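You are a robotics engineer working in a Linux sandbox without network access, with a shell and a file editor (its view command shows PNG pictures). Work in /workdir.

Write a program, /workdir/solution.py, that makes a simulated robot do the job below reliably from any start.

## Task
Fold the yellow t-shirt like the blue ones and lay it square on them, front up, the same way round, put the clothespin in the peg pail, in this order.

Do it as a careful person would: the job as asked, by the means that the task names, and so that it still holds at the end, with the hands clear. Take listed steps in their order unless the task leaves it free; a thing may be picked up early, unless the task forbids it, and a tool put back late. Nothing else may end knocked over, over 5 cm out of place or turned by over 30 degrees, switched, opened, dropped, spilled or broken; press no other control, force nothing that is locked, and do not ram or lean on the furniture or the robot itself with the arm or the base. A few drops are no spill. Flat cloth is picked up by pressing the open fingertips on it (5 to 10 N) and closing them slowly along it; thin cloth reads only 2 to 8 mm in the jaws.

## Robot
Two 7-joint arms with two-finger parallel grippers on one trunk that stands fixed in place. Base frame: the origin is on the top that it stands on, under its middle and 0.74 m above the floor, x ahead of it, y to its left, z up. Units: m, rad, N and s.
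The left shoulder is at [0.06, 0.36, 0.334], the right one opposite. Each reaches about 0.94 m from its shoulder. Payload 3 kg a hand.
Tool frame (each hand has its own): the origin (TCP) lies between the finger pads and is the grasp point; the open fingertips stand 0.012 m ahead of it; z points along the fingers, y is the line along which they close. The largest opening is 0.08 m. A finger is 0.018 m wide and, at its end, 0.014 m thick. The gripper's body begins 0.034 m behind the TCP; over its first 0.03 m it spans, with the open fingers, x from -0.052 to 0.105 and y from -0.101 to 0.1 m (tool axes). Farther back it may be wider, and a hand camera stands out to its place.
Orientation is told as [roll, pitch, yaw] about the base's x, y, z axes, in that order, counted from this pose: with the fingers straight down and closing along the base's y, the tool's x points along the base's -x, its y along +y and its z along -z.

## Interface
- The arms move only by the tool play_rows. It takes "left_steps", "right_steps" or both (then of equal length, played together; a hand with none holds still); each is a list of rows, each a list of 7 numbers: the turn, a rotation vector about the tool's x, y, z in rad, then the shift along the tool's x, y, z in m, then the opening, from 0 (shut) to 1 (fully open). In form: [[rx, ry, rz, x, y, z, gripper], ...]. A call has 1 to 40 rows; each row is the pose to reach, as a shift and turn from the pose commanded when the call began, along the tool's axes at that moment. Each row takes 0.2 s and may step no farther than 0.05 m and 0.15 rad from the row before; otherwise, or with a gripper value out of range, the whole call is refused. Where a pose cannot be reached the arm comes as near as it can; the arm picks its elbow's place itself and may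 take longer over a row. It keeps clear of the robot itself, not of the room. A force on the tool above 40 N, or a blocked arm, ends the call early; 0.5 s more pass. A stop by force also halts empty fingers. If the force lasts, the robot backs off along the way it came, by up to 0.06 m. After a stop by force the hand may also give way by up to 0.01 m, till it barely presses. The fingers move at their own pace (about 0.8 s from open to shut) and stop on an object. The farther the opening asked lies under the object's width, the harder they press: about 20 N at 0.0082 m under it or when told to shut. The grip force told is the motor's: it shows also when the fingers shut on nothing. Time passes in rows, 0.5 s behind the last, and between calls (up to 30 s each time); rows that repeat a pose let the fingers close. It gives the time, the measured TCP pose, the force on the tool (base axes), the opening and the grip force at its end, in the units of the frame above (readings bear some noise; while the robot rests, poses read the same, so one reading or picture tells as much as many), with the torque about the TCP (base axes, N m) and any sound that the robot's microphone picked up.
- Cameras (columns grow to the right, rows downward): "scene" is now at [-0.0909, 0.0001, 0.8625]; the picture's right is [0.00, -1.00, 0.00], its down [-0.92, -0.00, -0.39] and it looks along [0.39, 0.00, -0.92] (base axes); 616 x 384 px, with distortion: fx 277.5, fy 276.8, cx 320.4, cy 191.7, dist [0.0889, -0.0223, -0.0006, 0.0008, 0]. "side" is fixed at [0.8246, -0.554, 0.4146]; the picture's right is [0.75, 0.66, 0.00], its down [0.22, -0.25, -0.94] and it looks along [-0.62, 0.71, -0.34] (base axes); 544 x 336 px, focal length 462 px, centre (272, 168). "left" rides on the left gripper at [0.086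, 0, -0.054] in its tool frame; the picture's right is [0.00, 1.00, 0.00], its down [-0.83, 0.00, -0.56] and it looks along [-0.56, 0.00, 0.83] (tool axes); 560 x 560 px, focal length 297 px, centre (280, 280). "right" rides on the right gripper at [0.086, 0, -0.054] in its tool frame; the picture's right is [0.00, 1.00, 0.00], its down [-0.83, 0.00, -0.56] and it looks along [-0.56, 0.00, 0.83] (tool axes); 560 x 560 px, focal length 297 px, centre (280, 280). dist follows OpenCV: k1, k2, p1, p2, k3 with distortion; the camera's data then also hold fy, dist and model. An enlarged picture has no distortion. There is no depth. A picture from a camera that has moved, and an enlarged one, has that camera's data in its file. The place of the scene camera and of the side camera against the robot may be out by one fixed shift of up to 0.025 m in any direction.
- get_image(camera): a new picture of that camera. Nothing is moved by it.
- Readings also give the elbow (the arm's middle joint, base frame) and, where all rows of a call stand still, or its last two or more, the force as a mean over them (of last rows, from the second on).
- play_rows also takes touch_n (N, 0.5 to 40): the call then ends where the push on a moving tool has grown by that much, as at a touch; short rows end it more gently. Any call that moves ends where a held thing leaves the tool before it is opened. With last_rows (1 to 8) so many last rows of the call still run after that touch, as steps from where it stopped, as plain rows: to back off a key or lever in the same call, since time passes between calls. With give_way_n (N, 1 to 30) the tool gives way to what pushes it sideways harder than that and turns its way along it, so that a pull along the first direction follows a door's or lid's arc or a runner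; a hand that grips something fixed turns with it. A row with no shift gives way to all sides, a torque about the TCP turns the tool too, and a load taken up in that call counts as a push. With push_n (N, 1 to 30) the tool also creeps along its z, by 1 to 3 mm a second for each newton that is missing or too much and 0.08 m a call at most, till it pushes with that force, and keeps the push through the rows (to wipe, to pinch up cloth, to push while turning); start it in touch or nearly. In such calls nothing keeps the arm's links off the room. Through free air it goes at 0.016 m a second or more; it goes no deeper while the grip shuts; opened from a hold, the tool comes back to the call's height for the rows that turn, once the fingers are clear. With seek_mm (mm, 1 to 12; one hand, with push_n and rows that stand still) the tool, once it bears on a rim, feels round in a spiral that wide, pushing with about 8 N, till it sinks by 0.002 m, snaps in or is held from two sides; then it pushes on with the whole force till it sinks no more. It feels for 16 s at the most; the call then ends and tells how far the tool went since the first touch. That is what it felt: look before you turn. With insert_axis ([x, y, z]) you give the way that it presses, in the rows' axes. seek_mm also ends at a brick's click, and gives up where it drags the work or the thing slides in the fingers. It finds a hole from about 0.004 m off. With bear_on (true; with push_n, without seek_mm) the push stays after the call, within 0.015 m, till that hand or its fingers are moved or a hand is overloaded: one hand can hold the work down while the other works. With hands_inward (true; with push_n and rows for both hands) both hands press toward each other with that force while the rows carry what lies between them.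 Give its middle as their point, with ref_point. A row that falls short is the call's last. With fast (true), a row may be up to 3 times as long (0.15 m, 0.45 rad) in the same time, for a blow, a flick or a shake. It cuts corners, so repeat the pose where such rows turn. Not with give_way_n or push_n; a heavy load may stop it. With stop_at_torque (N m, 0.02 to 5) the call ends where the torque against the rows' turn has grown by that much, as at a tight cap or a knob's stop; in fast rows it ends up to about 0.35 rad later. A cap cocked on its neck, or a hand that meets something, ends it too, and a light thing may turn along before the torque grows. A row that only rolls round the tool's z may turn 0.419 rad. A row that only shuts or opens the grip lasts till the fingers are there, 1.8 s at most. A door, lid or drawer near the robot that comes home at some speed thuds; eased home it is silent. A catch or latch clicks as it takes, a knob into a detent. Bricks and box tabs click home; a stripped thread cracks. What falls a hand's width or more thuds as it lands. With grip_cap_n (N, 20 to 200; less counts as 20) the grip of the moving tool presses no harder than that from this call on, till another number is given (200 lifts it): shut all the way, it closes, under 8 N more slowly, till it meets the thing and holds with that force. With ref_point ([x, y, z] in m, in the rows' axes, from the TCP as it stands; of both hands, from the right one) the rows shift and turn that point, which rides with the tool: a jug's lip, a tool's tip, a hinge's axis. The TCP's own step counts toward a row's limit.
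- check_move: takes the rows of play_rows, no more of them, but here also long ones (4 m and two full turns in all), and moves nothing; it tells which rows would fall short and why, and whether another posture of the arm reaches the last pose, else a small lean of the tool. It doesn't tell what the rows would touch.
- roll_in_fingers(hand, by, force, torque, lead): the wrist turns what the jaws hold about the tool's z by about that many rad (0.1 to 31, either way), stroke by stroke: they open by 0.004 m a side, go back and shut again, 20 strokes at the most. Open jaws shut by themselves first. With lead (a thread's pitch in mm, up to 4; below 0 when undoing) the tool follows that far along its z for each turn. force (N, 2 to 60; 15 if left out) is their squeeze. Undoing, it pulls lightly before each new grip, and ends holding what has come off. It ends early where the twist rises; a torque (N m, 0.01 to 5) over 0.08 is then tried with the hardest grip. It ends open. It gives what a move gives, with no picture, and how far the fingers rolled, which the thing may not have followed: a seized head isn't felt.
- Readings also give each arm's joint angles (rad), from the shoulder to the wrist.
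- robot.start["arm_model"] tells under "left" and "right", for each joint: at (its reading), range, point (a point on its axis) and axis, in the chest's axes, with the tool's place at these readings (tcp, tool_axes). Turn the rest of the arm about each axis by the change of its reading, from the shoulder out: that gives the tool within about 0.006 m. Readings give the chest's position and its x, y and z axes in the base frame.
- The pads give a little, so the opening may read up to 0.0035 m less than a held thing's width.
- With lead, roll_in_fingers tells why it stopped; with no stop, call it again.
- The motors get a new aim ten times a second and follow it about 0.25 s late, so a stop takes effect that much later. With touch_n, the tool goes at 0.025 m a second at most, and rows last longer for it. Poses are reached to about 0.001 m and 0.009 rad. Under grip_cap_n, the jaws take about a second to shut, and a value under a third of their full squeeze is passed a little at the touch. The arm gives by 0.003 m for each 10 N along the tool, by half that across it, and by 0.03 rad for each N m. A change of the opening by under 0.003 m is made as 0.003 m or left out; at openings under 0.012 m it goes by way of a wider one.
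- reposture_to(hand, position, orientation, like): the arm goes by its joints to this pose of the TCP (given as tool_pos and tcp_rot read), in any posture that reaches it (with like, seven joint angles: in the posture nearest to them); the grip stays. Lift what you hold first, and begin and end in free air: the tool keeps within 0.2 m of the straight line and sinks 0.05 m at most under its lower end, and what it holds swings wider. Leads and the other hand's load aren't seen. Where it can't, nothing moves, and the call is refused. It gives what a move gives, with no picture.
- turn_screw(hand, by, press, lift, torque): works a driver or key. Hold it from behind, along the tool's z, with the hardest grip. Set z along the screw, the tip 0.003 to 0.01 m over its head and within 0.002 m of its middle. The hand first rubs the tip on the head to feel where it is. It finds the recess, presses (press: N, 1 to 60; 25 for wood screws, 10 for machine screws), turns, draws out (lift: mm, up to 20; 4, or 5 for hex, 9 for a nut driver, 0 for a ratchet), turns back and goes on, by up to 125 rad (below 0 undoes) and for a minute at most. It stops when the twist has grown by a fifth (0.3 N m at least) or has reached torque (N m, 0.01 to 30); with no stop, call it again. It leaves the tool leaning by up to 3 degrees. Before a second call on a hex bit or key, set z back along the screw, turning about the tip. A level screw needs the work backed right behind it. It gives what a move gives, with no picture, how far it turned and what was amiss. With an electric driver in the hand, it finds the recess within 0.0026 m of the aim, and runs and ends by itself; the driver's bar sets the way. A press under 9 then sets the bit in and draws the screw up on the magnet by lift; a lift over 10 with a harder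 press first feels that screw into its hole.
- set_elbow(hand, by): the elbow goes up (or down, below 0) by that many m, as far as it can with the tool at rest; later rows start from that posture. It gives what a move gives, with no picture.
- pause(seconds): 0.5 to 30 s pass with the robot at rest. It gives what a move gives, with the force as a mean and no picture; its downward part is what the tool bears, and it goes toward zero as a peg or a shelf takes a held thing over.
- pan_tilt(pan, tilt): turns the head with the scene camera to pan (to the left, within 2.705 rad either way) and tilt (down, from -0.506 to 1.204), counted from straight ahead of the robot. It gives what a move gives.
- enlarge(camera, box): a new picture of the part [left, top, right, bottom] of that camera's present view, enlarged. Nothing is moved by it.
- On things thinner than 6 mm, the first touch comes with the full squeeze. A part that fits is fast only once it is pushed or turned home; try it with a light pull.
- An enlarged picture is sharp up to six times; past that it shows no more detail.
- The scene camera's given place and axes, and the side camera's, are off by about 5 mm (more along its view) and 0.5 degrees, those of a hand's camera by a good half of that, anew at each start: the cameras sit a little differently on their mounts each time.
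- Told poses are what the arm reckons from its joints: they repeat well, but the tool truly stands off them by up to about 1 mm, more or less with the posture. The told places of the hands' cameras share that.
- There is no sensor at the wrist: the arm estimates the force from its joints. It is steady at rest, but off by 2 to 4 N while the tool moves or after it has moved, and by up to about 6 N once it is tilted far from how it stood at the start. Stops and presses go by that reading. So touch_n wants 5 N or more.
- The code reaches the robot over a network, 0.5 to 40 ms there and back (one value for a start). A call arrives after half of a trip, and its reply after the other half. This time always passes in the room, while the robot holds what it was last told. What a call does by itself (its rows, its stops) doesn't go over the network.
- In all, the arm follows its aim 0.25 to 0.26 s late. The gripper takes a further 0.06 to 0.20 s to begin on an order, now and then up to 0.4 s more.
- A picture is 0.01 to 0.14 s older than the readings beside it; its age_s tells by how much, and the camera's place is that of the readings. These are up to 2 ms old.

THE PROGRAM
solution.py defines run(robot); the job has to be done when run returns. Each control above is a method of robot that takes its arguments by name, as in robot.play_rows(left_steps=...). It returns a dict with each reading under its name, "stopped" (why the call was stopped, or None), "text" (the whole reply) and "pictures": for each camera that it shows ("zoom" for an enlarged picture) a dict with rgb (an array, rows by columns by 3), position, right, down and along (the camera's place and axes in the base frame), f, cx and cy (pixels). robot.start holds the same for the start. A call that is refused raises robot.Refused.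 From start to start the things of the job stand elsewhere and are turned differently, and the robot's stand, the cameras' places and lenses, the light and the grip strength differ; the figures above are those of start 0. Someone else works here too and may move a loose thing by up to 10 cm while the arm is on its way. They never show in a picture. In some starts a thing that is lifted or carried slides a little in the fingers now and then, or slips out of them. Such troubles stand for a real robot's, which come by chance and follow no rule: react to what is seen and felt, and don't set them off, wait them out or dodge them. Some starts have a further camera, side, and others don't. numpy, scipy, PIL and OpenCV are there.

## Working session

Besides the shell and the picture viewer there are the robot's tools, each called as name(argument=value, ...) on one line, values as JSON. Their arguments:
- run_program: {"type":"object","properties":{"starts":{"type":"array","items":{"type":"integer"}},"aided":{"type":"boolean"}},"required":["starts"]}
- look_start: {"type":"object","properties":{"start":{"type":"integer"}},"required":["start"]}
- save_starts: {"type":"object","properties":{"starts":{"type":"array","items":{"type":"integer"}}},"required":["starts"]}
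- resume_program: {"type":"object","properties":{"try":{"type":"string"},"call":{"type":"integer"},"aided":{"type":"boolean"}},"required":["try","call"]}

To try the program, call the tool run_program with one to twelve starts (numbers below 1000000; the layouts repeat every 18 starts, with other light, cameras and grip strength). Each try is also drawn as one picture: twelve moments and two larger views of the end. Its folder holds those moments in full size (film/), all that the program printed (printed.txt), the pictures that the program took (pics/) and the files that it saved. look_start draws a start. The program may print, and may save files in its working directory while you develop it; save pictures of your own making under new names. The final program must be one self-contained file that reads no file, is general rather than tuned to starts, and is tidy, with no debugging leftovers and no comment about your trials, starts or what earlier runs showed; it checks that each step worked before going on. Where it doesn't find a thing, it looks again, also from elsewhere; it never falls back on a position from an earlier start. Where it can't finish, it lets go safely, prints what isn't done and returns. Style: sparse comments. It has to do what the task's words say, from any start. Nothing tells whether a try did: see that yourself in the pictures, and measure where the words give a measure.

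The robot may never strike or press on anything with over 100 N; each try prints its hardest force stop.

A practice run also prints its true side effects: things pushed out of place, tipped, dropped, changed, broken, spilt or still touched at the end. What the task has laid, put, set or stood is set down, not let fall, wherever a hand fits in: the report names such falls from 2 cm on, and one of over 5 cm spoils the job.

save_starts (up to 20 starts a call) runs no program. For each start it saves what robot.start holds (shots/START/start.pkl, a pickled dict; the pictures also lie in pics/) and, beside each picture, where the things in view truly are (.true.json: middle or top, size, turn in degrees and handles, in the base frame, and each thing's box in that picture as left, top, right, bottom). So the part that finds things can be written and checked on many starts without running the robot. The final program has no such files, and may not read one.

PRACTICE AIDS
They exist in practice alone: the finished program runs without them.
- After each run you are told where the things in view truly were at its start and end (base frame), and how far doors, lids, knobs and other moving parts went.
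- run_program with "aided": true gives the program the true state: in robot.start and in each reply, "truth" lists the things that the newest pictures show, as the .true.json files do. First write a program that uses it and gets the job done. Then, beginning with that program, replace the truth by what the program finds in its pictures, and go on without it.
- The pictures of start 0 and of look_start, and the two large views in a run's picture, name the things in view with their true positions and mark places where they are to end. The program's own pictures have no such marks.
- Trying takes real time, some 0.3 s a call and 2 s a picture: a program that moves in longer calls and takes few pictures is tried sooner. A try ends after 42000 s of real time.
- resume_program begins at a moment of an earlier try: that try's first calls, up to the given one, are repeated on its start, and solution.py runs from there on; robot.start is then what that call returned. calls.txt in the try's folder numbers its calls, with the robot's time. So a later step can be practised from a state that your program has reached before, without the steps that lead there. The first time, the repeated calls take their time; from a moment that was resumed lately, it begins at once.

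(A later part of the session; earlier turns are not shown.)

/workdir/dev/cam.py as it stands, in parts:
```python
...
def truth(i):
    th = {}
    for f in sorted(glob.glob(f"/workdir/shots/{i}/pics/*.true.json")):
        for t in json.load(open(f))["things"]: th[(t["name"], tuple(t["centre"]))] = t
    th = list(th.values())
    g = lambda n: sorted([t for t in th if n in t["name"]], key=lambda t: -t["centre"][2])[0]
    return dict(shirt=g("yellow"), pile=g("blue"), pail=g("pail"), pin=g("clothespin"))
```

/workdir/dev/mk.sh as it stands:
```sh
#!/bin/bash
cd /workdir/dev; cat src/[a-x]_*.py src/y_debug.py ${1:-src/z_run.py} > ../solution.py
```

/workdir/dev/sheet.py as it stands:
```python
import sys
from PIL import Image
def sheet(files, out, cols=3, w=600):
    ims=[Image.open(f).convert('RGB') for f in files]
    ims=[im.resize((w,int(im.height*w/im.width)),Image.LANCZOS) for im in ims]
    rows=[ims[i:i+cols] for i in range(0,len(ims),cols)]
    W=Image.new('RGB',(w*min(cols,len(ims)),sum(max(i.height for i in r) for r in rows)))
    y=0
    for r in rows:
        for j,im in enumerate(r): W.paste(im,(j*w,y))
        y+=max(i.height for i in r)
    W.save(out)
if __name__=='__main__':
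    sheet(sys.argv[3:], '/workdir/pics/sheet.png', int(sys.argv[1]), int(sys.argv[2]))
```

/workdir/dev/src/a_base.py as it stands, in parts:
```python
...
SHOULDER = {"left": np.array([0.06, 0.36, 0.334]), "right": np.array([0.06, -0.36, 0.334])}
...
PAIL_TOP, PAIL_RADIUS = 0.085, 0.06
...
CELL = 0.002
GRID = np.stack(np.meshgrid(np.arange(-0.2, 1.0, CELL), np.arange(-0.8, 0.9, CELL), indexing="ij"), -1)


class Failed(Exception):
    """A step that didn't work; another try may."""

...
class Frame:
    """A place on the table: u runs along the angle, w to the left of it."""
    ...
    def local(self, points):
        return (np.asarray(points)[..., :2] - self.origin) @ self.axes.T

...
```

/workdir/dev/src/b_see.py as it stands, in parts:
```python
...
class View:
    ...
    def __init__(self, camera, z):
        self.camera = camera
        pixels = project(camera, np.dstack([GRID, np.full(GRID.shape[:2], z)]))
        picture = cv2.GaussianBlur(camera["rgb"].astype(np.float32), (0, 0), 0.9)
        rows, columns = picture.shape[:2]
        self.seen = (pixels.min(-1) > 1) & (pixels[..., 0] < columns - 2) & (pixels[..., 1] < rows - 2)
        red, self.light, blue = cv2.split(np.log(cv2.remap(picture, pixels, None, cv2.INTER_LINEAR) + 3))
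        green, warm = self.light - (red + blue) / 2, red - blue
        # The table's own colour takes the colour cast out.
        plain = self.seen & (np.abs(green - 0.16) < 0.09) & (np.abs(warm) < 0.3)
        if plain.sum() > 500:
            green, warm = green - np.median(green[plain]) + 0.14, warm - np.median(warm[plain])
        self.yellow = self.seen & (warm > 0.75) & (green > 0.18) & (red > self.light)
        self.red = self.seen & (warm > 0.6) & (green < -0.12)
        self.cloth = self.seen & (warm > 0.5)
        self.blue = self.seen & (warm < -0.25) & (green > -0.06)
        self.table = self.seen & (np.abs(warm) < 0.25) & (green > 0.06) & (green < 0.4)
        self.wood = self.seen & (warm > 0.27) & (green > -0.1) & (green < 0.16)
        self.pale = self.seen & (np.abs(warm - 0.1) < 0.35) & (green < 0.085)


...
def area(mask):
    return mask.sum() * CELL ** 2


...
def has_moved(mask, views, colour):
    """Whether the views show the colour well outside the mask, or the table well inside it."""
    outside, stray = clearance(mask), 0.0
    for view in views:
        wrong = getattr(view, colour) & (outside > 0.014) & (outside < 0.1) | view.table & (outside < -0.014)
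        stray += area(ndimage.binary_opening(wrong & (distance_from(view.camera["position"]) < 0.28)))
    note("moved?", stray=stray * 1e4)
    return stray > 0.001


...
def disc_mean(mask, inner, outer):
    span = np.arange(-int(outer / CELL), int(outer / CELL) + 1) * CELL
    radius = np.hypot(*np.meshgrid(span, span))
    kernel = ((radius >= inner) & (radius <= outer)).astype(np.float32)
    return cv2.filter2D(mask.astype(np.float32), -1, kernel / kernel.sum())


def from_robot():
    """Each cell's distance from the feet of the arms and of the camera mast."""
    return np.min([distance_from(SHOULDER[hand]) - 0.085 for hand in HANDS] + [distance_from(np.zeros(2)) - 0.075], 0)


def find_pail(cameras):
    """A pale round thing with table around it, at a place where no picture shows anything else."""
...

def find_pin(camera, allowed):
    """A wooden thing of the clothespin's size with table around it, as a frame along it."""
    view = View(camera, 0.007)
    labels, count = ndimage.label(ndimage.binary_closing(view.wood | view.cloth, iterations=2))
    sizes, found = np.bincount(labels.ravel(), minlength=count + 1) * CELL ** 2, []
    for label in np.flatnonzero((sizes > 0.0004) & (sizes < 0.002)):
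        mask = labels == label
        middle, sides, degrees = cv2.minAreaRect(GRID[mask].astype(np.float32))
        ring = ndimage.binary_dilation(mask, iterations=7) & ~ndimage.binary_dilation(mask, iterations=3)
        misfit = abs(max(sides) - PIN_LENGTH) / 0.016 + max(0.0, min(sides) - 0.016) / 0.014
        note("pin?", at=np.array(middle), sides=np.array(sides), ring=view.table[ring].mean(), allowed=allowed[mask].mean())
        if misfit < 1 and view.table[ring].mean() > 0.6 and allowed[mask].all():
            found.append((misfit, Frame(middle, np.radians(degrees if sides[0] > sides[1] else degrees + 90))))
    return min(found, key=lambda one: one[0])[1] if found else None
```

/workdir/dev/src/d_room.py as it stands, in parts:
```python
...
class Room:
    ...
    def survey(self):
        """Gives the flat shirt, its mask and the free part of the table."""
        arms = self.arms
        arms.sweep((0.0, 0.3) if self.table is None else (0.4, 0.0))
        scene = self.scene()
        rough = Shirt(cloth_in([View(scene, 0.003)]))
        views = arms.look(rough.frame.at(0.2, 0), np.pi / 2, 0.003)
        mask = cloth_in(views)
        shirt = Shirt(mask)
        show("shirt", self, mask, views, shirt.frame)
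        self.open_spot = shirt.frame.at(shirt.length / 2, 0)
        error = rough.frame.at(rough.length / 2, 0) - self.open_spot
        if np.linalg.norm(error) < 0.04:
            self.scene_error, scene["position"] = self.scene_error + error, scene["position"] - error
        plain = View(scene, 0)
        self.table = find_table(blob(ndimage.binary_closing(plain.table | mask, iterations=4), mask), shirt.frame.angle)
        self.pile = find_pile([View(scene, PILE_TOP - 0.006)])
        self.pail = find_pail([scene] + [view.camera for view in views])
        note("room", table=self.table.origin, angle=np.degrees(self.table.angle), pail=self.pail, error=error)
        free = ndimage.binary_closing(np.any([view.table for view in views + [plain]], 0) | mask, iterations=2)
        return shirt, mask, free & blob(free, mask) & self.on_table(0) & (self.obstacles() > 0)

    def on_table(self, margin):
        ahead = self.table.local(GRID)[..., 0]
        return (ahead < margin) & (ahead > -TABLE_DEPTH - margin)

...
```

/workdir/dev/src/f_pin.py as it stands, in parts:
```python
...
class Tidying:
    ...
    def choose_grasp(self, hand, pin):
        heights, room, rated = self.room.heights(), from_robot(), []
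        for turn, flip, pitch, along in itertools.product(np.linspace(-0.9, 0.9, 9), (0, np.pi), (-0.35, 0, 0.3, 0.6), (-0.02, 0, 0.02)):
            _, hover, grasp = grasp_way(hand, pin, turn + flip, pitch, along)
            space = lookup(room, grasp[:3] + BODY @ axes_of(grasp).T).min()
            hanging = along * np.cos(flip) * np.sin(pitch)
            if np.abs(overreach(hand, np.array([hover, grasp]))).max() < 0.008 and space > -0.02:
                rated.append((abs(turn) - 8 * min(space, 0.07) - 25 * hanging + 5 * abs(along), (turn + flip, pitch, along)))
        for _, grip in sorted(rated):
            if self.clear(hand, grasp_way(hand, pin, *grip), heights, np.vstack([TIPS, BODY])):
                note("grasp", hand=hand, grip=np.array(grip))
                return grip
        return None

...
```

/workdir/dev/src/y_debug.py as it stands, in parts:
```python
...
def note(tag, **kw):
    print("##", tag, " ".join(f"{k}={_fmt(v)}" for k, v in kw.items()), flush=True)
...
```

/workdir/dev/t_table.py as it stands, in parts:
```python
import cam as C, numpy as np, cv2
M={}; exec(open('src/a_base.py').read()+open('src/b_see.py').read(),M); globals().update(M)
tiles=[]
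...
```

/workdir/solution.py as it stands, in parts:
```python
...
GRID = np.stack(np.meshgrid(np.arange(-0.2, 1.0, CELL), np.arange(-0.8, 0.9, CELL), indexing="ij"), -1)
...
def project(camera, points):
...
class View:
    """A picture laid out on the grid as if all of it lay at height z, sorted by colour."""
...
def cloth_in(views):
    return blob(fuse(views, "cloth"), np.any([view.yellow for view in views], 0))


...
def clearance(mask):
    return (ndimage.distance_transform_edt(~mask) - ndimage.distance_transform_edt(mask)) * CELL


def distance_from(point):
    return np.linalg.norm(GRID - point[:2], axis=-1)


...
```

```bash
cd /workdir/runs; ls 019_start0 019_start0/pics | head -80; cat 019_start0/calls.txt | cut -c1-100 | head -40; cat 019_start0/pics/$(ls 019_start0/pics | grep json | head -3 | tail -1)
```

```text
019_start0:
calls.txt
cams_01_shirt.pkl
cams_03_turned.pkl
cams_05_turned.pkl
cams_07_turned.pkl
film
film.png
log.txt
pics
printed.txt
show_01_shirt.png
show_03_turned.png
show_05_turned.png
show_07_turned.png
snap_02_pinched.png
snap_04_failed.png
snap_06_failed.png
snap_08_failed.png
solution.py

019_start0/pics:
000_left.json
000_left.png
000_right.json
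000_right.png
000_scene.json
000_scene.png
000_side.json
000_side.png
002_scene.json
002_scene.png
004_left.json
004_left.png
005_right.json
005_right.png
009_left.json
009_left.png
010_right.json
010_right.png
014_side.json
014_side.png
015_left.json
015_left.png
016_right.json
016_right.png
025_left.json
025_left.png
026_right.json
026_right.png
030_left.json
030_left.png
031_right.json
031_right.png
032_side.json
032_side.png
033_left.json
033_left.png
034_right.json
034_right.png
039_left.json
039_left.png
040_right.json
040_right.png
044_left.json
044_left.png
045_right.json
045_right.png
046_side.json
046_side.png
047_left.json
047_left.png
048_right.json
048_right.png
053_left.json
053_left.png
054_right.json
054_right.png
057_left.json
057_left.png
1 1.9 s play_rows
2 2.0 s get_image
3 6.4 s play_rows
4 6.4 s get_image
5 6.5 s get_image
6 12.2 s play_rows
7 13.3 s play_rows
8 13.4 s get_image
9 13.4 s get_image
10 14.7 s play_rows
11 22.4 s play_rows
12 22.4 s get_image
13 22.5 s get_image
14 22.5 s get_image
15 25.1 s play_rows
16 30.8 s play_rows
17 33.1 s play_rows
18 36.0 s play_rows
19 37.8 s play_rows
20 39.9 s play_rows
21 39.9 s get_image
22 40.0 s get_image
23 42.6 s play_rows
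24 44.7 s play_rows
25 44.7 s get_image
26 44.8 s get_image
27 44.9 s get_image
28 45.0 s get_image
29 45.0 s get_image
30 45.8 s play_rows
31 48.0 s play_rows
32 50.5 s play_rows
33 50.5 s get_image
34 50.6 s get_image
35 53.3 s play_rows
36 54.8 s play_rows
37 54.9 s get_image
38 54.9 s get_image
39 55.1 s get_image
40 55.1 s get_image
{"position": [-0.0909, 0.0001, 0.8625], "right": [0.002, -1.0, 0.0], "down": [-0.9216, -0.0019, -0.3882], "along": [0.3882, 0.0008, -0.9216], "f": 277.5, "cx": 320.4, "cy": 191.7, "fy": 276.8, "dist": [0.0889, -0.0223, -0.0006, 0.0008, 0], "model": "radial", "age_s": 0.032}
```

```bash
cd /workdir/dev; cat > moved.py <<'E'
import sys, json, glob, pickle, numpy as np, cv2
M={}; exec(compile(open('/workdir/solution.py').read(),'s','exec'),M); globals().update({k:v for k,v in M.items() if not k.startswith('__')})
def load(p):
    c=json.load(open(p+'.json')); c={k:(np.array(v) if isinstance(v,list) else v) for k,v in c.items()}
    c['rgb']=cv2.imread(p+'.png')[...,::-1].copy(); return c
def tile(run,cams,pics,z):
    mask=cloth_in([View(c,z) for c in pickle.load(open(f'../runs/{run}/{cams}.pkl','rb'))]); out=[]
    outside=clearance(mask)
    for p in pics:
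        c=load(f'../runs/{run}/pics/{p}'); v=View(c,z); im=c['rgb'][...,::-1].copy()
        near=distance_from(c['position'])<0.28
        for m,col in ((v.yellow&(outside>0.014)&(outside<0.1)&near,(0,0,255)),(v.table&(outside<-0.014)&near,(255,0,0)),(np.abs(outside)<0.0025,(255,0,255))):
            px=project(c,np.column_stack([GRID[m],np.full(m.sum(),z)]))
            for q in px: cv2.circle(im,(int(q[0]),int(q[1])),1,col,-1)
        out.append(cv2.resize(im,(420,420)))
    return np.hstack(out)
if __name__=='__main__':
    a=tile('019_start0','cams_03_turned',['030_left','031_right'],0.003)
    b=tile('019_start9','cams_01_shirt',['009_left','010_right'],0.003)
    cv2.imwrite('../pics/sheet.png',np.vstack([a,b]))
E
python moved.py
```

```text
(no output)
```

View /workdir/pics/sheet.png

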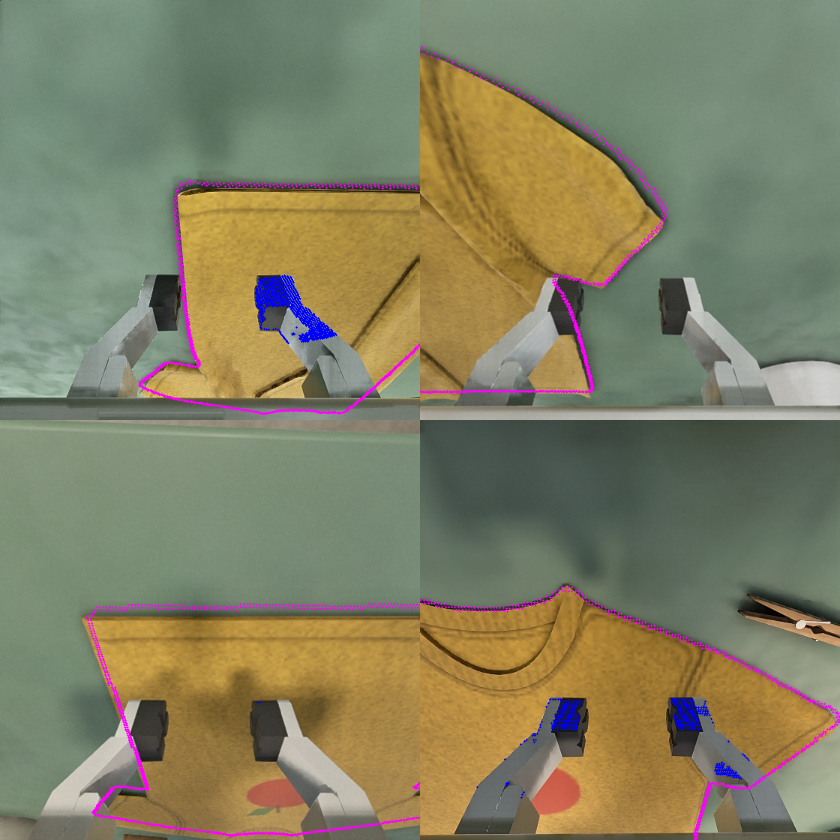

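```bash
cd /workdir/runs/019_start7; ls *.png; python ../../dev/sheet.py 2 800 snap_06* snap_07* show_08* snap_09* snap_1[0-2]* show_13*
```

```text
film.png
show_01_shirt.png
show_03_turned.png
show_05_strip.png
show_08_bundle.png
show_13_laid.png
snap_02_pinched.png
snap_04_pinched.png
snap_06_pinched.png
snap_07_half_over.png
snap_09_pinched.png
snap_10_peel.png
snap_11_above_pile.png
snap_12_on_pile.png
snap_14_pin_grasped.png
snap_15_over_pail.png
snap_16_over_pail.png
snap_17_released.png
```

View /workdir/pics/sheet.png

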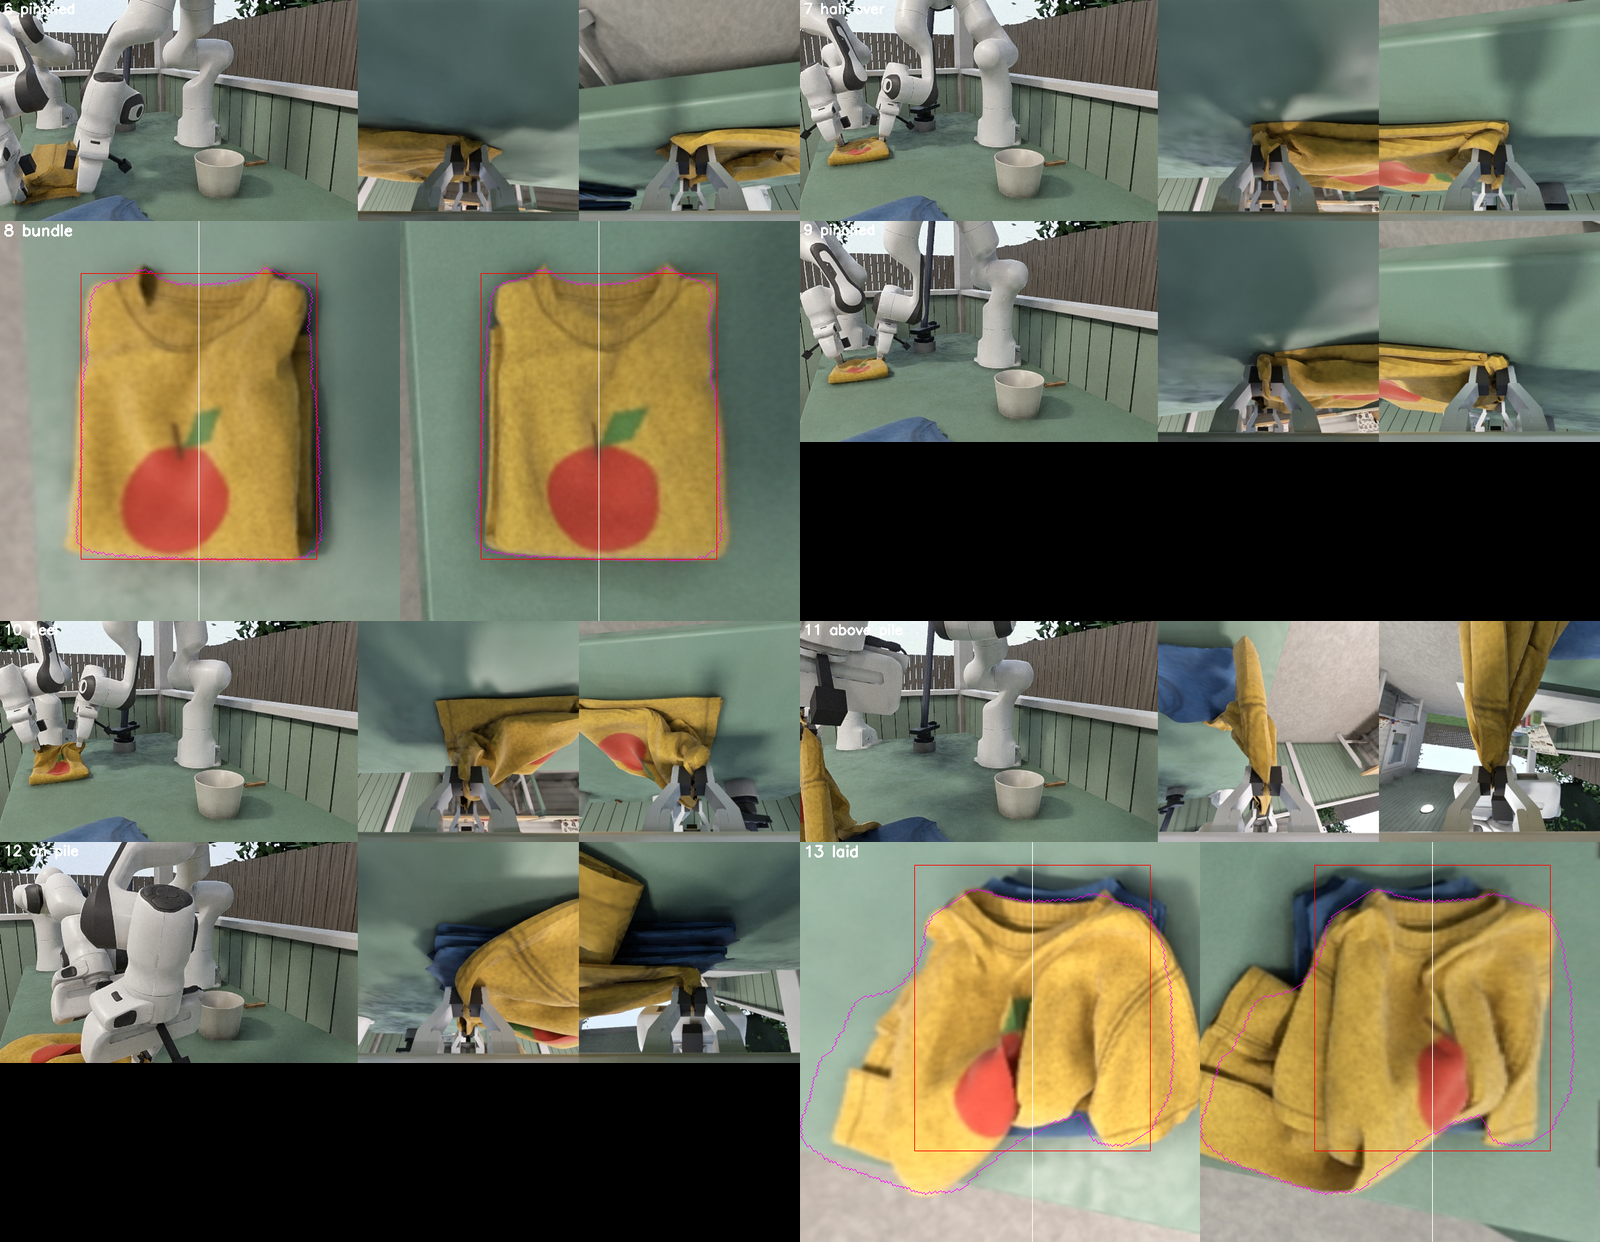

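```bash
cd /workdir/runs/019_start7; awk '/show 8/,/snap 11/' log.txt | cut -c1-200; cat calls.txt | sed -n 52,84p | tr '\n' ';'; ls pics | grep png | tr '\n' ' '
```

```text
-- show 8 bundle frame [0.329, -0.062] 41.7
## bundle length=0.227 width=0.187
t=94.5 wall=1829 rows=6 stop=None
    l [0.229, -0.055, 0.188, 0.124, -0.309, -0.84]  err 0.001/0.00 F [0.0, 2.0, -1.0] op 0.0499 q [0.49, -0.14, 0.72, 2.7, -0.42, 0.33, 0.77] e [0.05, 0.3, 0.66]
    r [0.328, -0.164, 0.188, -0.122, -0.303, 2.294]  err 0.001/0.01 F [2.0, -1.0, -0.0] op 0.0504 q [-0.24, -0.57, 0.84, 2.88, 1.03, 0.9, -2.51] e [-0.05, -0.27, 0.63]
## check text=every row is in reach
t=95.7 wall=1833 rows=3 stop=None
    l [0.23, -0.057, 0.078, 0.119, -0.284, -0.846]  err 0.001/0.00 F [1.0, -0.0, 1.0] op 0.0499 q [0.46, 0.33, 0.62, 2.53, -1.37, 0.36, 1.51] e [0.19, 0.24, 0.61]
    r [0.324, -0.161, 0.078, -0.126, -0.286, 2.3]  err 0.001/0.01 F [-0.0, 0.0, 2.0] op 0.0504 q [-0.34, 0.08, 1.03, 2.87, 1.09, 0.25, -2.67] e [0.15, -0.32, 0.65]
## moved? stray=2.160
t=97.1 wall=1848 rows=3 stop=None
    l [0.216, -0.068, 0.028, 0.118, -0.283, -0.846]  err 0.001/0.00 F [1.0, 0.0, 0.0] op 0.0499 q [0.55, 0.51, 0.56, 2.44, -1.59, 0.42, 1.72] e [0.22, 0.21, 0.58]
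    r [0.31, -0.173, 0.028, -0.114, -0.279, 2.298]  err 0.000/0.01 F [1.0, -1.0, 2.0] op 0.0504 q [-0.36, 0.44, 0.99, 2.86, 1.06, -0.08, -2.78] e [0.25, -0.36, 0.6]
t=109.0 wall=2185 rows=0 stop=None
    l [0.22, -0.07, 0.019, 0.115, -0.279, -0.845]  F [1.0, 0.0, 7.0] op 0.0065 q [0.56, 0.54, 0.54, 2.41, -1.62, 0.43, 1.74] e [0.23, 0.2, 0.57]
    r [0.309, -0.169, 0.019, -0.122, -0.274, 2.304]  F [1.0, 1.0, 7.0] op 0.0058 q [-0.36, 0.52, 0.99, 2.84, 1.04, -0.16, -2.78] e [0.27, -0.37, 0.58]
-- snap 9 pinched
t=110.3 wall=2225 rows=3 stop=None
    l [0.254, -0.035, 0.092, 0.0, -0.279, -0.84]  err 0.003/0.00 F [1.0, -0.0, -0.0] op 0.0055 q [0.34, 0.27, 0.6, 2.6, -1.34, 0.17, 1.36] e [0.19, 0.27, 0.62]
    r [0.346, -0.139, 0.093, 0.004, -0.281, 2.291]  err 0.002/0.01 F [-0.0, 0.0, -1.0] op 0.0029 q [-0.01, 0.05, 0.64, 2.78, 0.64, 0.43, -2.26] e [0.14, -0.31, 0.65]
## peel bared=[0.515, 0.493] hang=0.176
-- snap 10 peel
t=113.4 wall=2311 rows=8 stop=None
    l [0.34, 0.042, 0.291, 0.0, -0.279, -0.841]  err 0.001/0.00 F [0.0, 0.0, -3.0] op 0.0055 q [0.36, -0.5, 0.51, 2.72, 0.41, 0.62, -0.28] e [-0.04, 0.35, 0.65]
    r [0.434, -0.061, 0.29, 0.004, -0.283, 2.3]  err 0.001/0.00 F [0.0, 1.0, -1.0] op 0.0029 q [-0.01, -0.15, 0.58, 2.33, 0.42, 1.03, -1.97] e [0.08, -0.32, 0.66]
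t=119.5 wall=2461 rows=24 stop=None
    l [0.833, 0.357, 0.277, 0.202, -0.281, -2.154]  err 0.002/0.00 F [1.0, 0.0, -1.0] op 0.005 q [-0.07, 0.85, -0.01, 0.95, 0.36, 1.37, -2.28] e [0.35, 0.38, 0.48]
    r [0.755, 0.241, 0.277, -0.202, -0.852, 0.995]  err 0.001/0.01 F [-1.0, 2.0, -2.0] op 0.0029 q [0.77, 1.08, -0.09, 0.88, 0.19, 0.32, -0.3] e [0.29, -0.15, 0.41]
-- snap 11 above pile
52 87.6 s play_rows;53 87.7 s get_image;54 87.8 s get_image;55 92.5 s play_rows;56 92.5 s get_image;57 92.6 s get_image;58 94.5 s play_rows;59 94.6 s check_move;60 95.7 s play_rows;61 95.7 s get_image;62 95.8 s get_image;63 97.1 s play_rows;64 109.0 s play_rows;65 109.0 s get_image;66 109.1 s get_image;67 109.1 s get_image;68 110.3 s play_rows;69 110.3 s get_image;70 110.4 s get_image;71 110.5 s get_image;72 110.5 s get_image;73 110.6 s get_image;74 113.4 s play_rows;75 119.5 s play_rows;76 119.5 s get_image;77 119.6 s get_image;78 119.6 s get_image;79 119.7 s get_image;80 119.8 s get_image;81 120.0 s check_move;82 123.5 s play_rows;83 123.6 s get_image;84 123.6 s get_image;000_left.png 000_right.png 000_scene.png 000_side.png 002_scene.png 004_left.png 005_right.png 009_left.png 010_right.png 014_side.png 015_left.png 016_right.png 025_left.png 026_right.png 030_left.png 031_right.png 035_side.png 036_left.png 037_right.png 042_left.png 043_right.png 048_left.png 049_right.png 053_side.png 054_left.png 055_right.png 057_side.png 058_left.png 059_right.png 064_left.png 065_right.png 067_left.png 068_right.png 073_left.png 074_right.png 078_side.png 079_left.png 080_right.png 082_left.png 083_right.png 084_side.png 085_left.png 086_right.png 090_side.png 091_left.png 092_right.png 093_left.png 094_right.png 097_side.png 098_left.png 099_right.png 103_left.png 104_right.png 106_scene.png 107_left.png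 108_right.png 113_left.png 118_side.png 119_left.png 120_right.png 126_left.png 127_side.png 128_left.png 129_right.png 134_left.png 135_side.png 136_left.png 137_right.png 143_side.png 144_left.png 145_right.png 146_left.png 
```

```bash
cd /workdir/runs/019_start7/pics; python ../../../dev/sheet.py 4 440 073_left.png 079_left.png 082_left.png 058_left.png 074_right.png 080_right.png 083_right.png 059_right.png
```

```text
(no output)
```

View /workdir/pics/sheet.png

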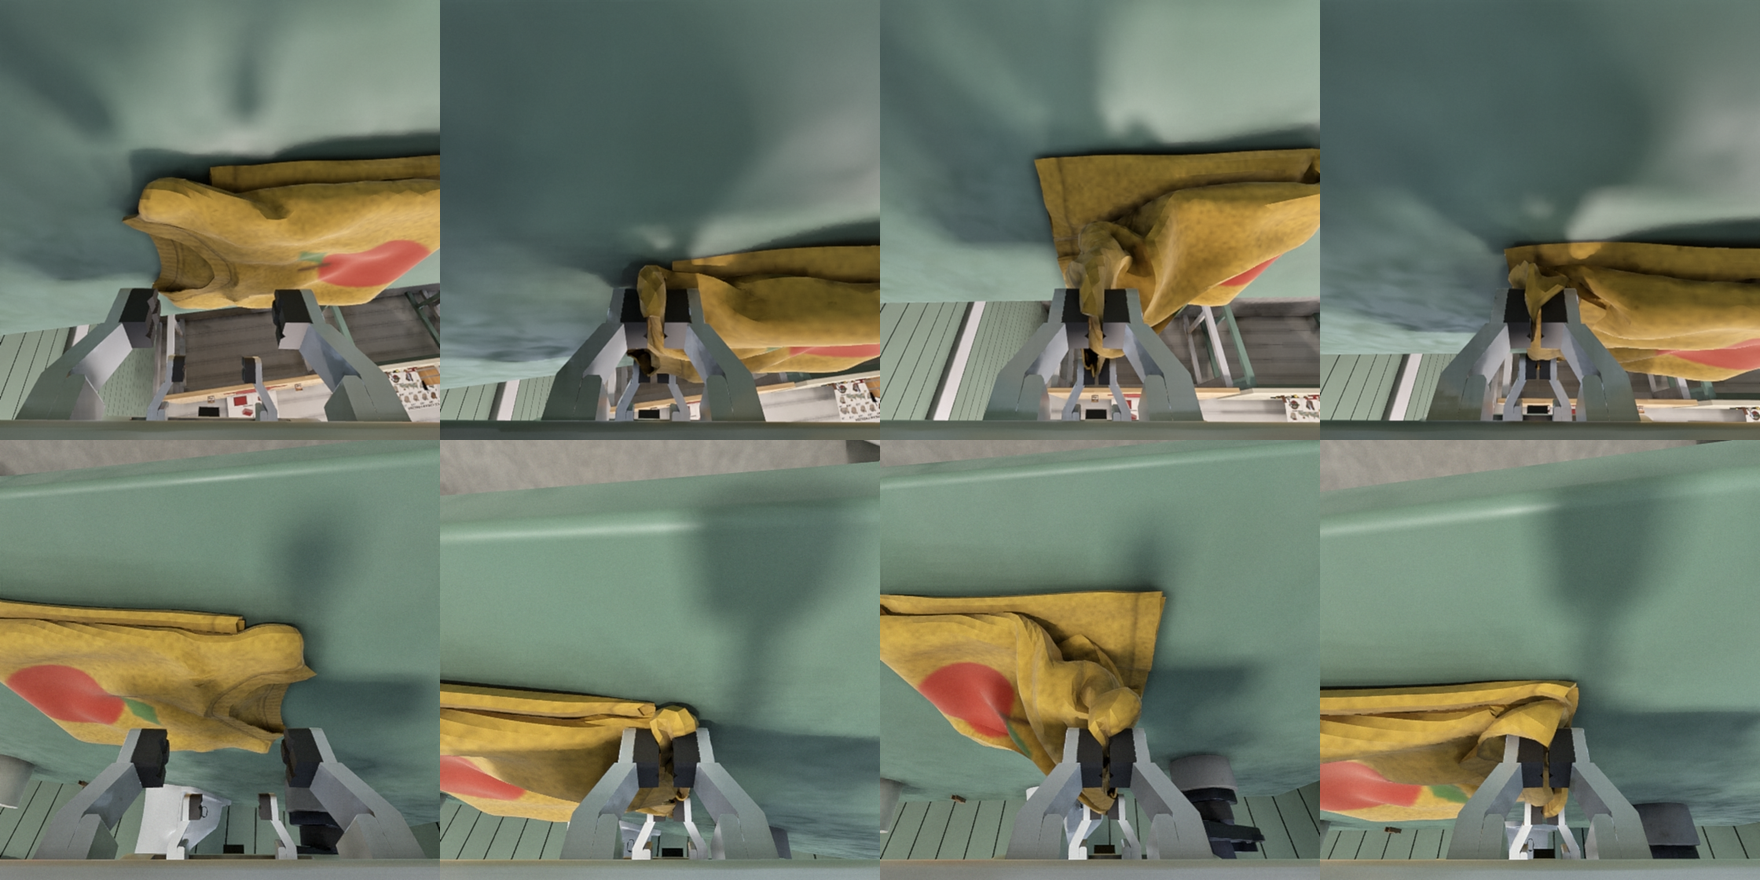

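```bash
cd /workdir/dev; cat > pailtest.py <<'E'
import sys, glob, os, numpy as np, cv2, cam as C
from moved import *
M['note']=lambda *a,**k:None
for run in sorted(glob.glob('../runs/018_*'))+sorted(glob.glob('../runs/019_*')):
    i=int(run.split('start')[1]); t=np.array(C.truth(i)['pail']['centre'][:2])
    cams=[load(f'{run}/pics/{p}') for p in ('002_scene','004_left','005_right')]
    rough=find_pail(cams); out=[]
    for c in cams:
        view = View(c, PAIL_TOP); known = view.table | view.yellow | view.blue
        inside = disc_mean(view.pale, PAIL_RADIUS - 0.012, PAIL_RADIUS - 0.002) - 2 * disc_mean(view.table, 0, PAIL_RADIUS - 0.002)
        around = disc_mean(known, PAIL_RADIUS + 0.002, PAIL_RADIUS + 0.012)
        score = np.where((distance_from(t) < 0.14) & (inside > 0.4) & (around > 0.35), inside + around, 0)
        b=np.unravel_index(np.argmax(score), score.shape)
        out.append('%.2f %s'%(score[b], np.round((GRID[b]-t)*1000).astype(int)) if score[b] else '-')
    print(run[8:], None if rough is None else np.round((rough-t)*1000).astype(int), ' | '.join(out))
E
python pailtest.py; python - <<'E'
import pickle,glob,cv2,numpy as np
T=[cv2.resize(pickle.load(open(p,'rb'))['camera']['rgb'][...,::-1],(350,350)) for p in sorted(glob.glob('/workdir/runs/01[89]*/pailview*.pkl'))]
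print(len(T)); T+= [T[0]*0]*(-len(T)%4)
cv2.imwrite('/workdir/pics/sheet.png',np.vstack([np.hstack(T[i:i+4]) for i in range(0,len(T),4)]))
E
```

```text
018_start0 [ 5 -2] 1.79 [-5 -8] | - | 1.35 [-135  -32]
018_start12 [14 33] 1.53 [ 0 27] | - | 1.50 [10  1]
018_start13 [ 7 64] 0.89 [-59 -38] | - | 1.68 [-3 -8]
8Traceback (most recent call last):
  File "/workdir/dev/pailtest.py", line 6, in <module>
    cams=[load(f'{run}/pics/{p}') for p in ('002_scene','004_left','005_right')]
          ~~~~^^^^^^^^^^^^^^^^^^^
  File "/workdir/dev/moved.py", line 4, in load
    c=json.load(open(p+'.json')); c={k:(np.array(v) if isinstance(v,list) else v) for k,v in c.items()}
                ~~~~^^^^^^^^^^^
FileNotFoundError: [Errno 2] No such file or directory: '../runs/018_start16/pics/002_scene.json'
```

View /workdir/pics/sheet.png

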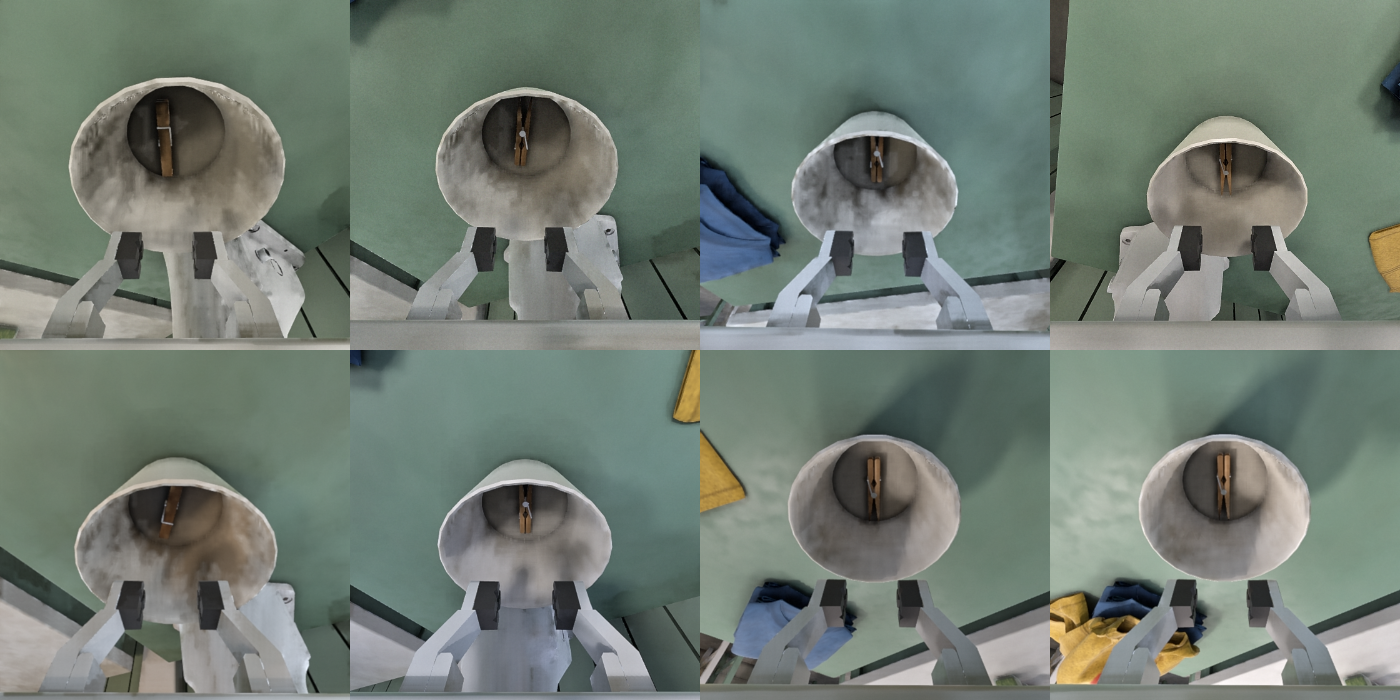

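```bash
cd /workdir/dev; cat > pailtest.py <<'E'
import sys, glob, os, numpy as np, cv2, cam as C, pickle
from moved import *
M['note']=lambda *a,**k:None
for p in sorted(glob.glob('/workdir/runs/01[89]*/pailview*.pkl')):
    d=pickle.load(open(p,'rb')); v=View(d['camera'],0.01); r=distance_from(d['pail'])<0.04
    print(p[14:26],'cloth %.1f wood %.1f red %.1f'%tuple(area(m&r)*1e4 for m in (v.cloth,v.wood,v.red)))
def pailscore(c):
    view = View(c, PAIL_TOP); known = view.table | view.yellow | view.blue
    inside = disc_mean(view.pale, PAIL_RADIUS - 0.012, PAIL_RADIUS - 0.002) - 2 * disc_mean(view.table, 0, PAIL_RADIUS - 0.002)
    around = disc_mean(known, PAIL_RADIUS + 0.002, PAIL_RADIUS + 0.012)
    return np.where((inside > 0.4) & (around > 0.35), inside + around, 0)
for run in sorted(glob.glob('../runs/018_*'))+sorted(glob.glob('../runs/019_*')):
    i=int(run.split('start')[1]); t=np.array(C.truth(i)['pail']['centre'][:2])
    P=[p[:-4] for p in sorted(glob.glob(run+'/pics/*.png')) if '000_' not in p and 'side' not in p][:3]
    cams=[load(p) for p in P]
    rough=find_pail(cams); out=[]
    for c in cams:
        score=pailscore(c)*(distance_from(t)<0.09)
        b=np.unravel_index(np.argmax(score), score.shape)
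        out.append('%.2f %s'%(score[b], np.round((GRID[b]-t)*1000).astype(int)) if score[b] else '-')
    print(run[8:], None if rough is None else np.round((rough-t)*1000).astype(int), ' | '.join(out))
E
python pailtest.py
```

```text
018_start0/p cloth 7.6 wood 11.7 red 0.0
018_start12/ cloth 6.1 wood 11.1 red 0.0
018_start16/ cloth 5.7 wood 17.8 red 0.0
018_start17/ cloth 5.9 wood 9.6 red 0.0
018_start3/p cloth 5.9 wood 22.7 red 0.0
018_start5/p cloth 5.7 wood 8.4 red 0.0
018_start7/p cloth 6.6 wood 10.2 red 0.0
019_start7/p cloth 6.8 wood 10.6 red 0.0
018_start0 [ 5 -2] 1.79 [-5 -8] | - | 1.14 [21 -4]
018_start12 [14 33] 1.53 [ 0 27] | - | 1.50 [10  1]
018_start13 [ 7 64] 0.89 [-59 -38] | - | 1.68 [-3 -8]
018_start16 [29 43] 1.68 [ 9 27] | - | 1.64 [3 5]
018_start17 [39  5] 1.58 [ 7 -7] | - | 1.32 [  7 -41]
018_start3 [26 10] 1.55 [16  4] | - | -
018_start5 [5 0] 1.92 [ -3 -12] | - | 1.45 [ 1 12]
018_start7 [ 2 73] 0.86 [-30 -59] | - | 1.69 [-4  3]
019_start0 [ 5 -2] 1.80 [-5 -8] | - | 1.18 [17  0]
019_start10 [12 30] 1.73 [-4  8] | - | 1.69 [-4 -4]
019_start11 None - | - | 1.51 [-7  8]
019_start16 [27 43] 1.67 [ 9 27] | - | 1.65 [3 5]
019_start2 [ 20 -11] 1.71 [  0 -29] | - | 1.57 [ 0 17]
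019_start3 [26 10] 1.55 [16  4] | - | -
019_start4 [20  2] 1.64 [6 0] | - | 1.41 [ 6 -2]
019_start7 [ 2 73] 0.87 [-24 -61] | - | 1.68 [-4  1]
019_start8 [11 18] 1.72 [-1 12] | - | 1.42 [-3 14]
019_start9 [13  0] 1.86 [ 5 -8] | - | 1.40 [7 4]
```

```bash
cd /workdir/dev; python - <<'E'
import re
p='src/b_see.py'; s=open(p).read()
a=s.index('def from_robot():'); b=s.index('def find_pin(')
s=s[:a]+'''def find_pail(cameras, allowed):
    """A pale ring of the rim's size with table around it, where no picture shows anything else."""
    score, elsewise = np.zeros((2, *GRID.shape[:2]), np.float32)
    for view in (View(camera, PAIL_TOP) for camera in cameras):
        known = view.table | view.yellow | view.blue
        inside = disc_mean(view.pale, PAIL_RADIUS - 0.012, PAIL_RADIUS - 0.002) - 2 * disc_mean(view.table, 0, PAIL_RADIUS - 0.002)
        around = disc_mean(known, PAIL_RADIUS + 0.002, PAIL_RADIUS + 0.012)
        score += (inside > 0.4) * (around > 0.35) * np.maximum(inside + around - 1, 0) ** 2 / view.camera["position"][2]
        elsewise = np.maximum(elsewise, disc_mean(known & ~view.pale, 0, 0.025))
    score *= allowed & (elsewise < 0.6) & (FROM_ROBOT > 0.04)
    best = np.unravel_index(np.argmax(score), score.shape)
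    note("pail", at=GRID[best], score=float(score[best]))
    return GRID[best] if score[best] > 0.15 else None


def pin_in_pail(camera, pail):
    return area(View(camera, 0.01).cloth & (distance_from(pail) < 0.045)) > 0.00015


'''+s[b:]
s=s.replace('''        self.seen = (pixels.min(-1)''','''        self.past_fingers = pixels[..., 1] < 0.63 * rows
        self.seen = (pixels.min(-1)''')
s=s.replace('''| view.table & (outside < -0.014)''','''| view.table & view.past_fingers & (outside < -0.014)''')
open(p,'w').write(s)
p='src/a_base.py'; s=open(p).read()
s=s.replace('''indexing="ij"), -1)
''','''indexing="ij"), -1)
# Each cell's distance from the feet of the arms and of the camera mast.
FROM_ROBOT = np.min([np.linalg.norm(GRID - foot[:2], axis=-1) - radius
                     for foot, radius in ((SHOULDER["left"], 0.085), (SHOULDER["right"], 0.085), ((0, 0), 0.075))], 0)
''')
open(p,'w').write(s)
p='src/d_room.py'; s=open(p).read()
s=s.replace('from_robot()','FROM_ROBOT').replace('find_pail([scene] + [view.camera for view in views])','find_pail([scene] + [view.camera for view in views], self.on_table(0))')
open(p,'w').write(s)
E
sed -i 's/^from_robot_map = .*//' src/f_pin.py; ./mk.sh; cat > pailtest.py <<'E'
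import sys, glob, os, numpy as np, cv2, cam as C, pickle
from moved import *
S=[0]
M['note']=lambda *a,**k:S.__setitem__(0,k.get('score'))
for run in sorted(glob.glob('../runs/018_*'))+sorted(glob.glob('../runs/019_*')):
    i=int(run.split('start')[1]); tr=C.truth(i); t=np.array(tr['pail']['centre'][:2])
    B=tr['shirt']['neck'][1]>0.1; table=Frame((0.3,-0.3),np.radians(-45)) if B else Frame((0.675,0),0)
    ah=table.local(GRID)[...,0]; ok=(ah<0)&(ah>-0.755)
    P=[p[:-4] for p in sorted(glob.glob(run+'/pics/*.png')) if '000_' not in p and 'side' not in p]
    out=[]
    for k,p in enumerate(P):
        if 'scene' in p and len(out)<4:
            r=find_pail([load(q) for q in P[k:k+3]],ok); out.append('%s %.2f'%(None if r is None else np.round((r-t)*1000).astype(int),S[0]))
    out.append('||')
    for p in P:
        c=load(p)
        if np.linalg.norm(c['position'][:2]-t)<0.13 and c['position'][2]<0.27:
            r=find_pail([c],ok&(distance_from(t)<0.14)); out.append('%s %.2f'%(None if r is None else np.round((r-t)*1000).astype(int),S[0]))
    print(run[8:], ' '.join(out))
E
python pailtest.py
```

```text
018_start0 [-5 -8] 0.72 [-5 -8] 0.77 || [5 2] 2.77 [5 2] 2.78 [5 2] 2.72 [5 2] 2.72
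018_start12 [10  1] 0.63 [ 0 29] 0.48 || [2 3] 2.32 [2 3] 2.31 [2 1] 2.78 [2 1] 2.77
018_start13 [-3 -8] 1.14 [-5  4] 1.41 [-5  4] 1.44 [-5  4] 1.43 ||
018_start16 [3 7] 1.05 [-5 -7] 1.66 || [-1  3] 2.47 [-1  3] 2.48 [-1  3] 2.95 [-1  3] 3.02
018_start17 [ 7 -7] 0.40 [ 5 -5] 0.95 [ 5 -5] 1.02 || [7 5] 1.63 [7 5] 1.63 [7 3] 2.17 [7 3] 2.19
018_start3 [16  4] 0.35 [ 8 -2] 0.84 || [ 8 -2] 1.92 [ 8 -2] 1.93 [ 8 -2] 1.98 [ 8 -2] 1.99
018_start5 [ -3 -12] 0.98 [ -3 -12] 0.90 || [ 3 -2] 2.10 [ 5 -2] 2.10 [ 7 -4] 2.16 [ 7 -4] 2.13
018_start7 [-4  3] 1.17 [-4  5] 1.72 || [ 0 -1] 3.91 [ 0 -1] 4.02 [ 0 -1] 3.23 [ 0 -1] 3.17 [ 0 -1] 4.19 [ 0 -1] 4.13
019_start0 [-5 -8] 0.73 ||
019_start10 [-6  0] 1.43 ||
019_start11 [-7  8] 0.65 ||
019_start16 [3 5] 1.08 ||
019_start2 [ 0 17] 0.79 ||
019_start3 [16  4] 0.35 ||
019_start4 [6 0] 0.89 ||
019_start7 [-4  1] 1.14 [-4  5] 1.71 || [ 0 -1] 4.07 [ 0 -1] 3.98 [ 0 -1] 3.31 [ 0 -1] 3.35 [ 2 -1] 4.19 [ 0 -1] 4.29
019_start8 [-1 12] 1.00 ||
019_start9 [ 5 -8] 0.86 [ 5 -8] 0.99 [ 5 -8] 0.84 ||
```

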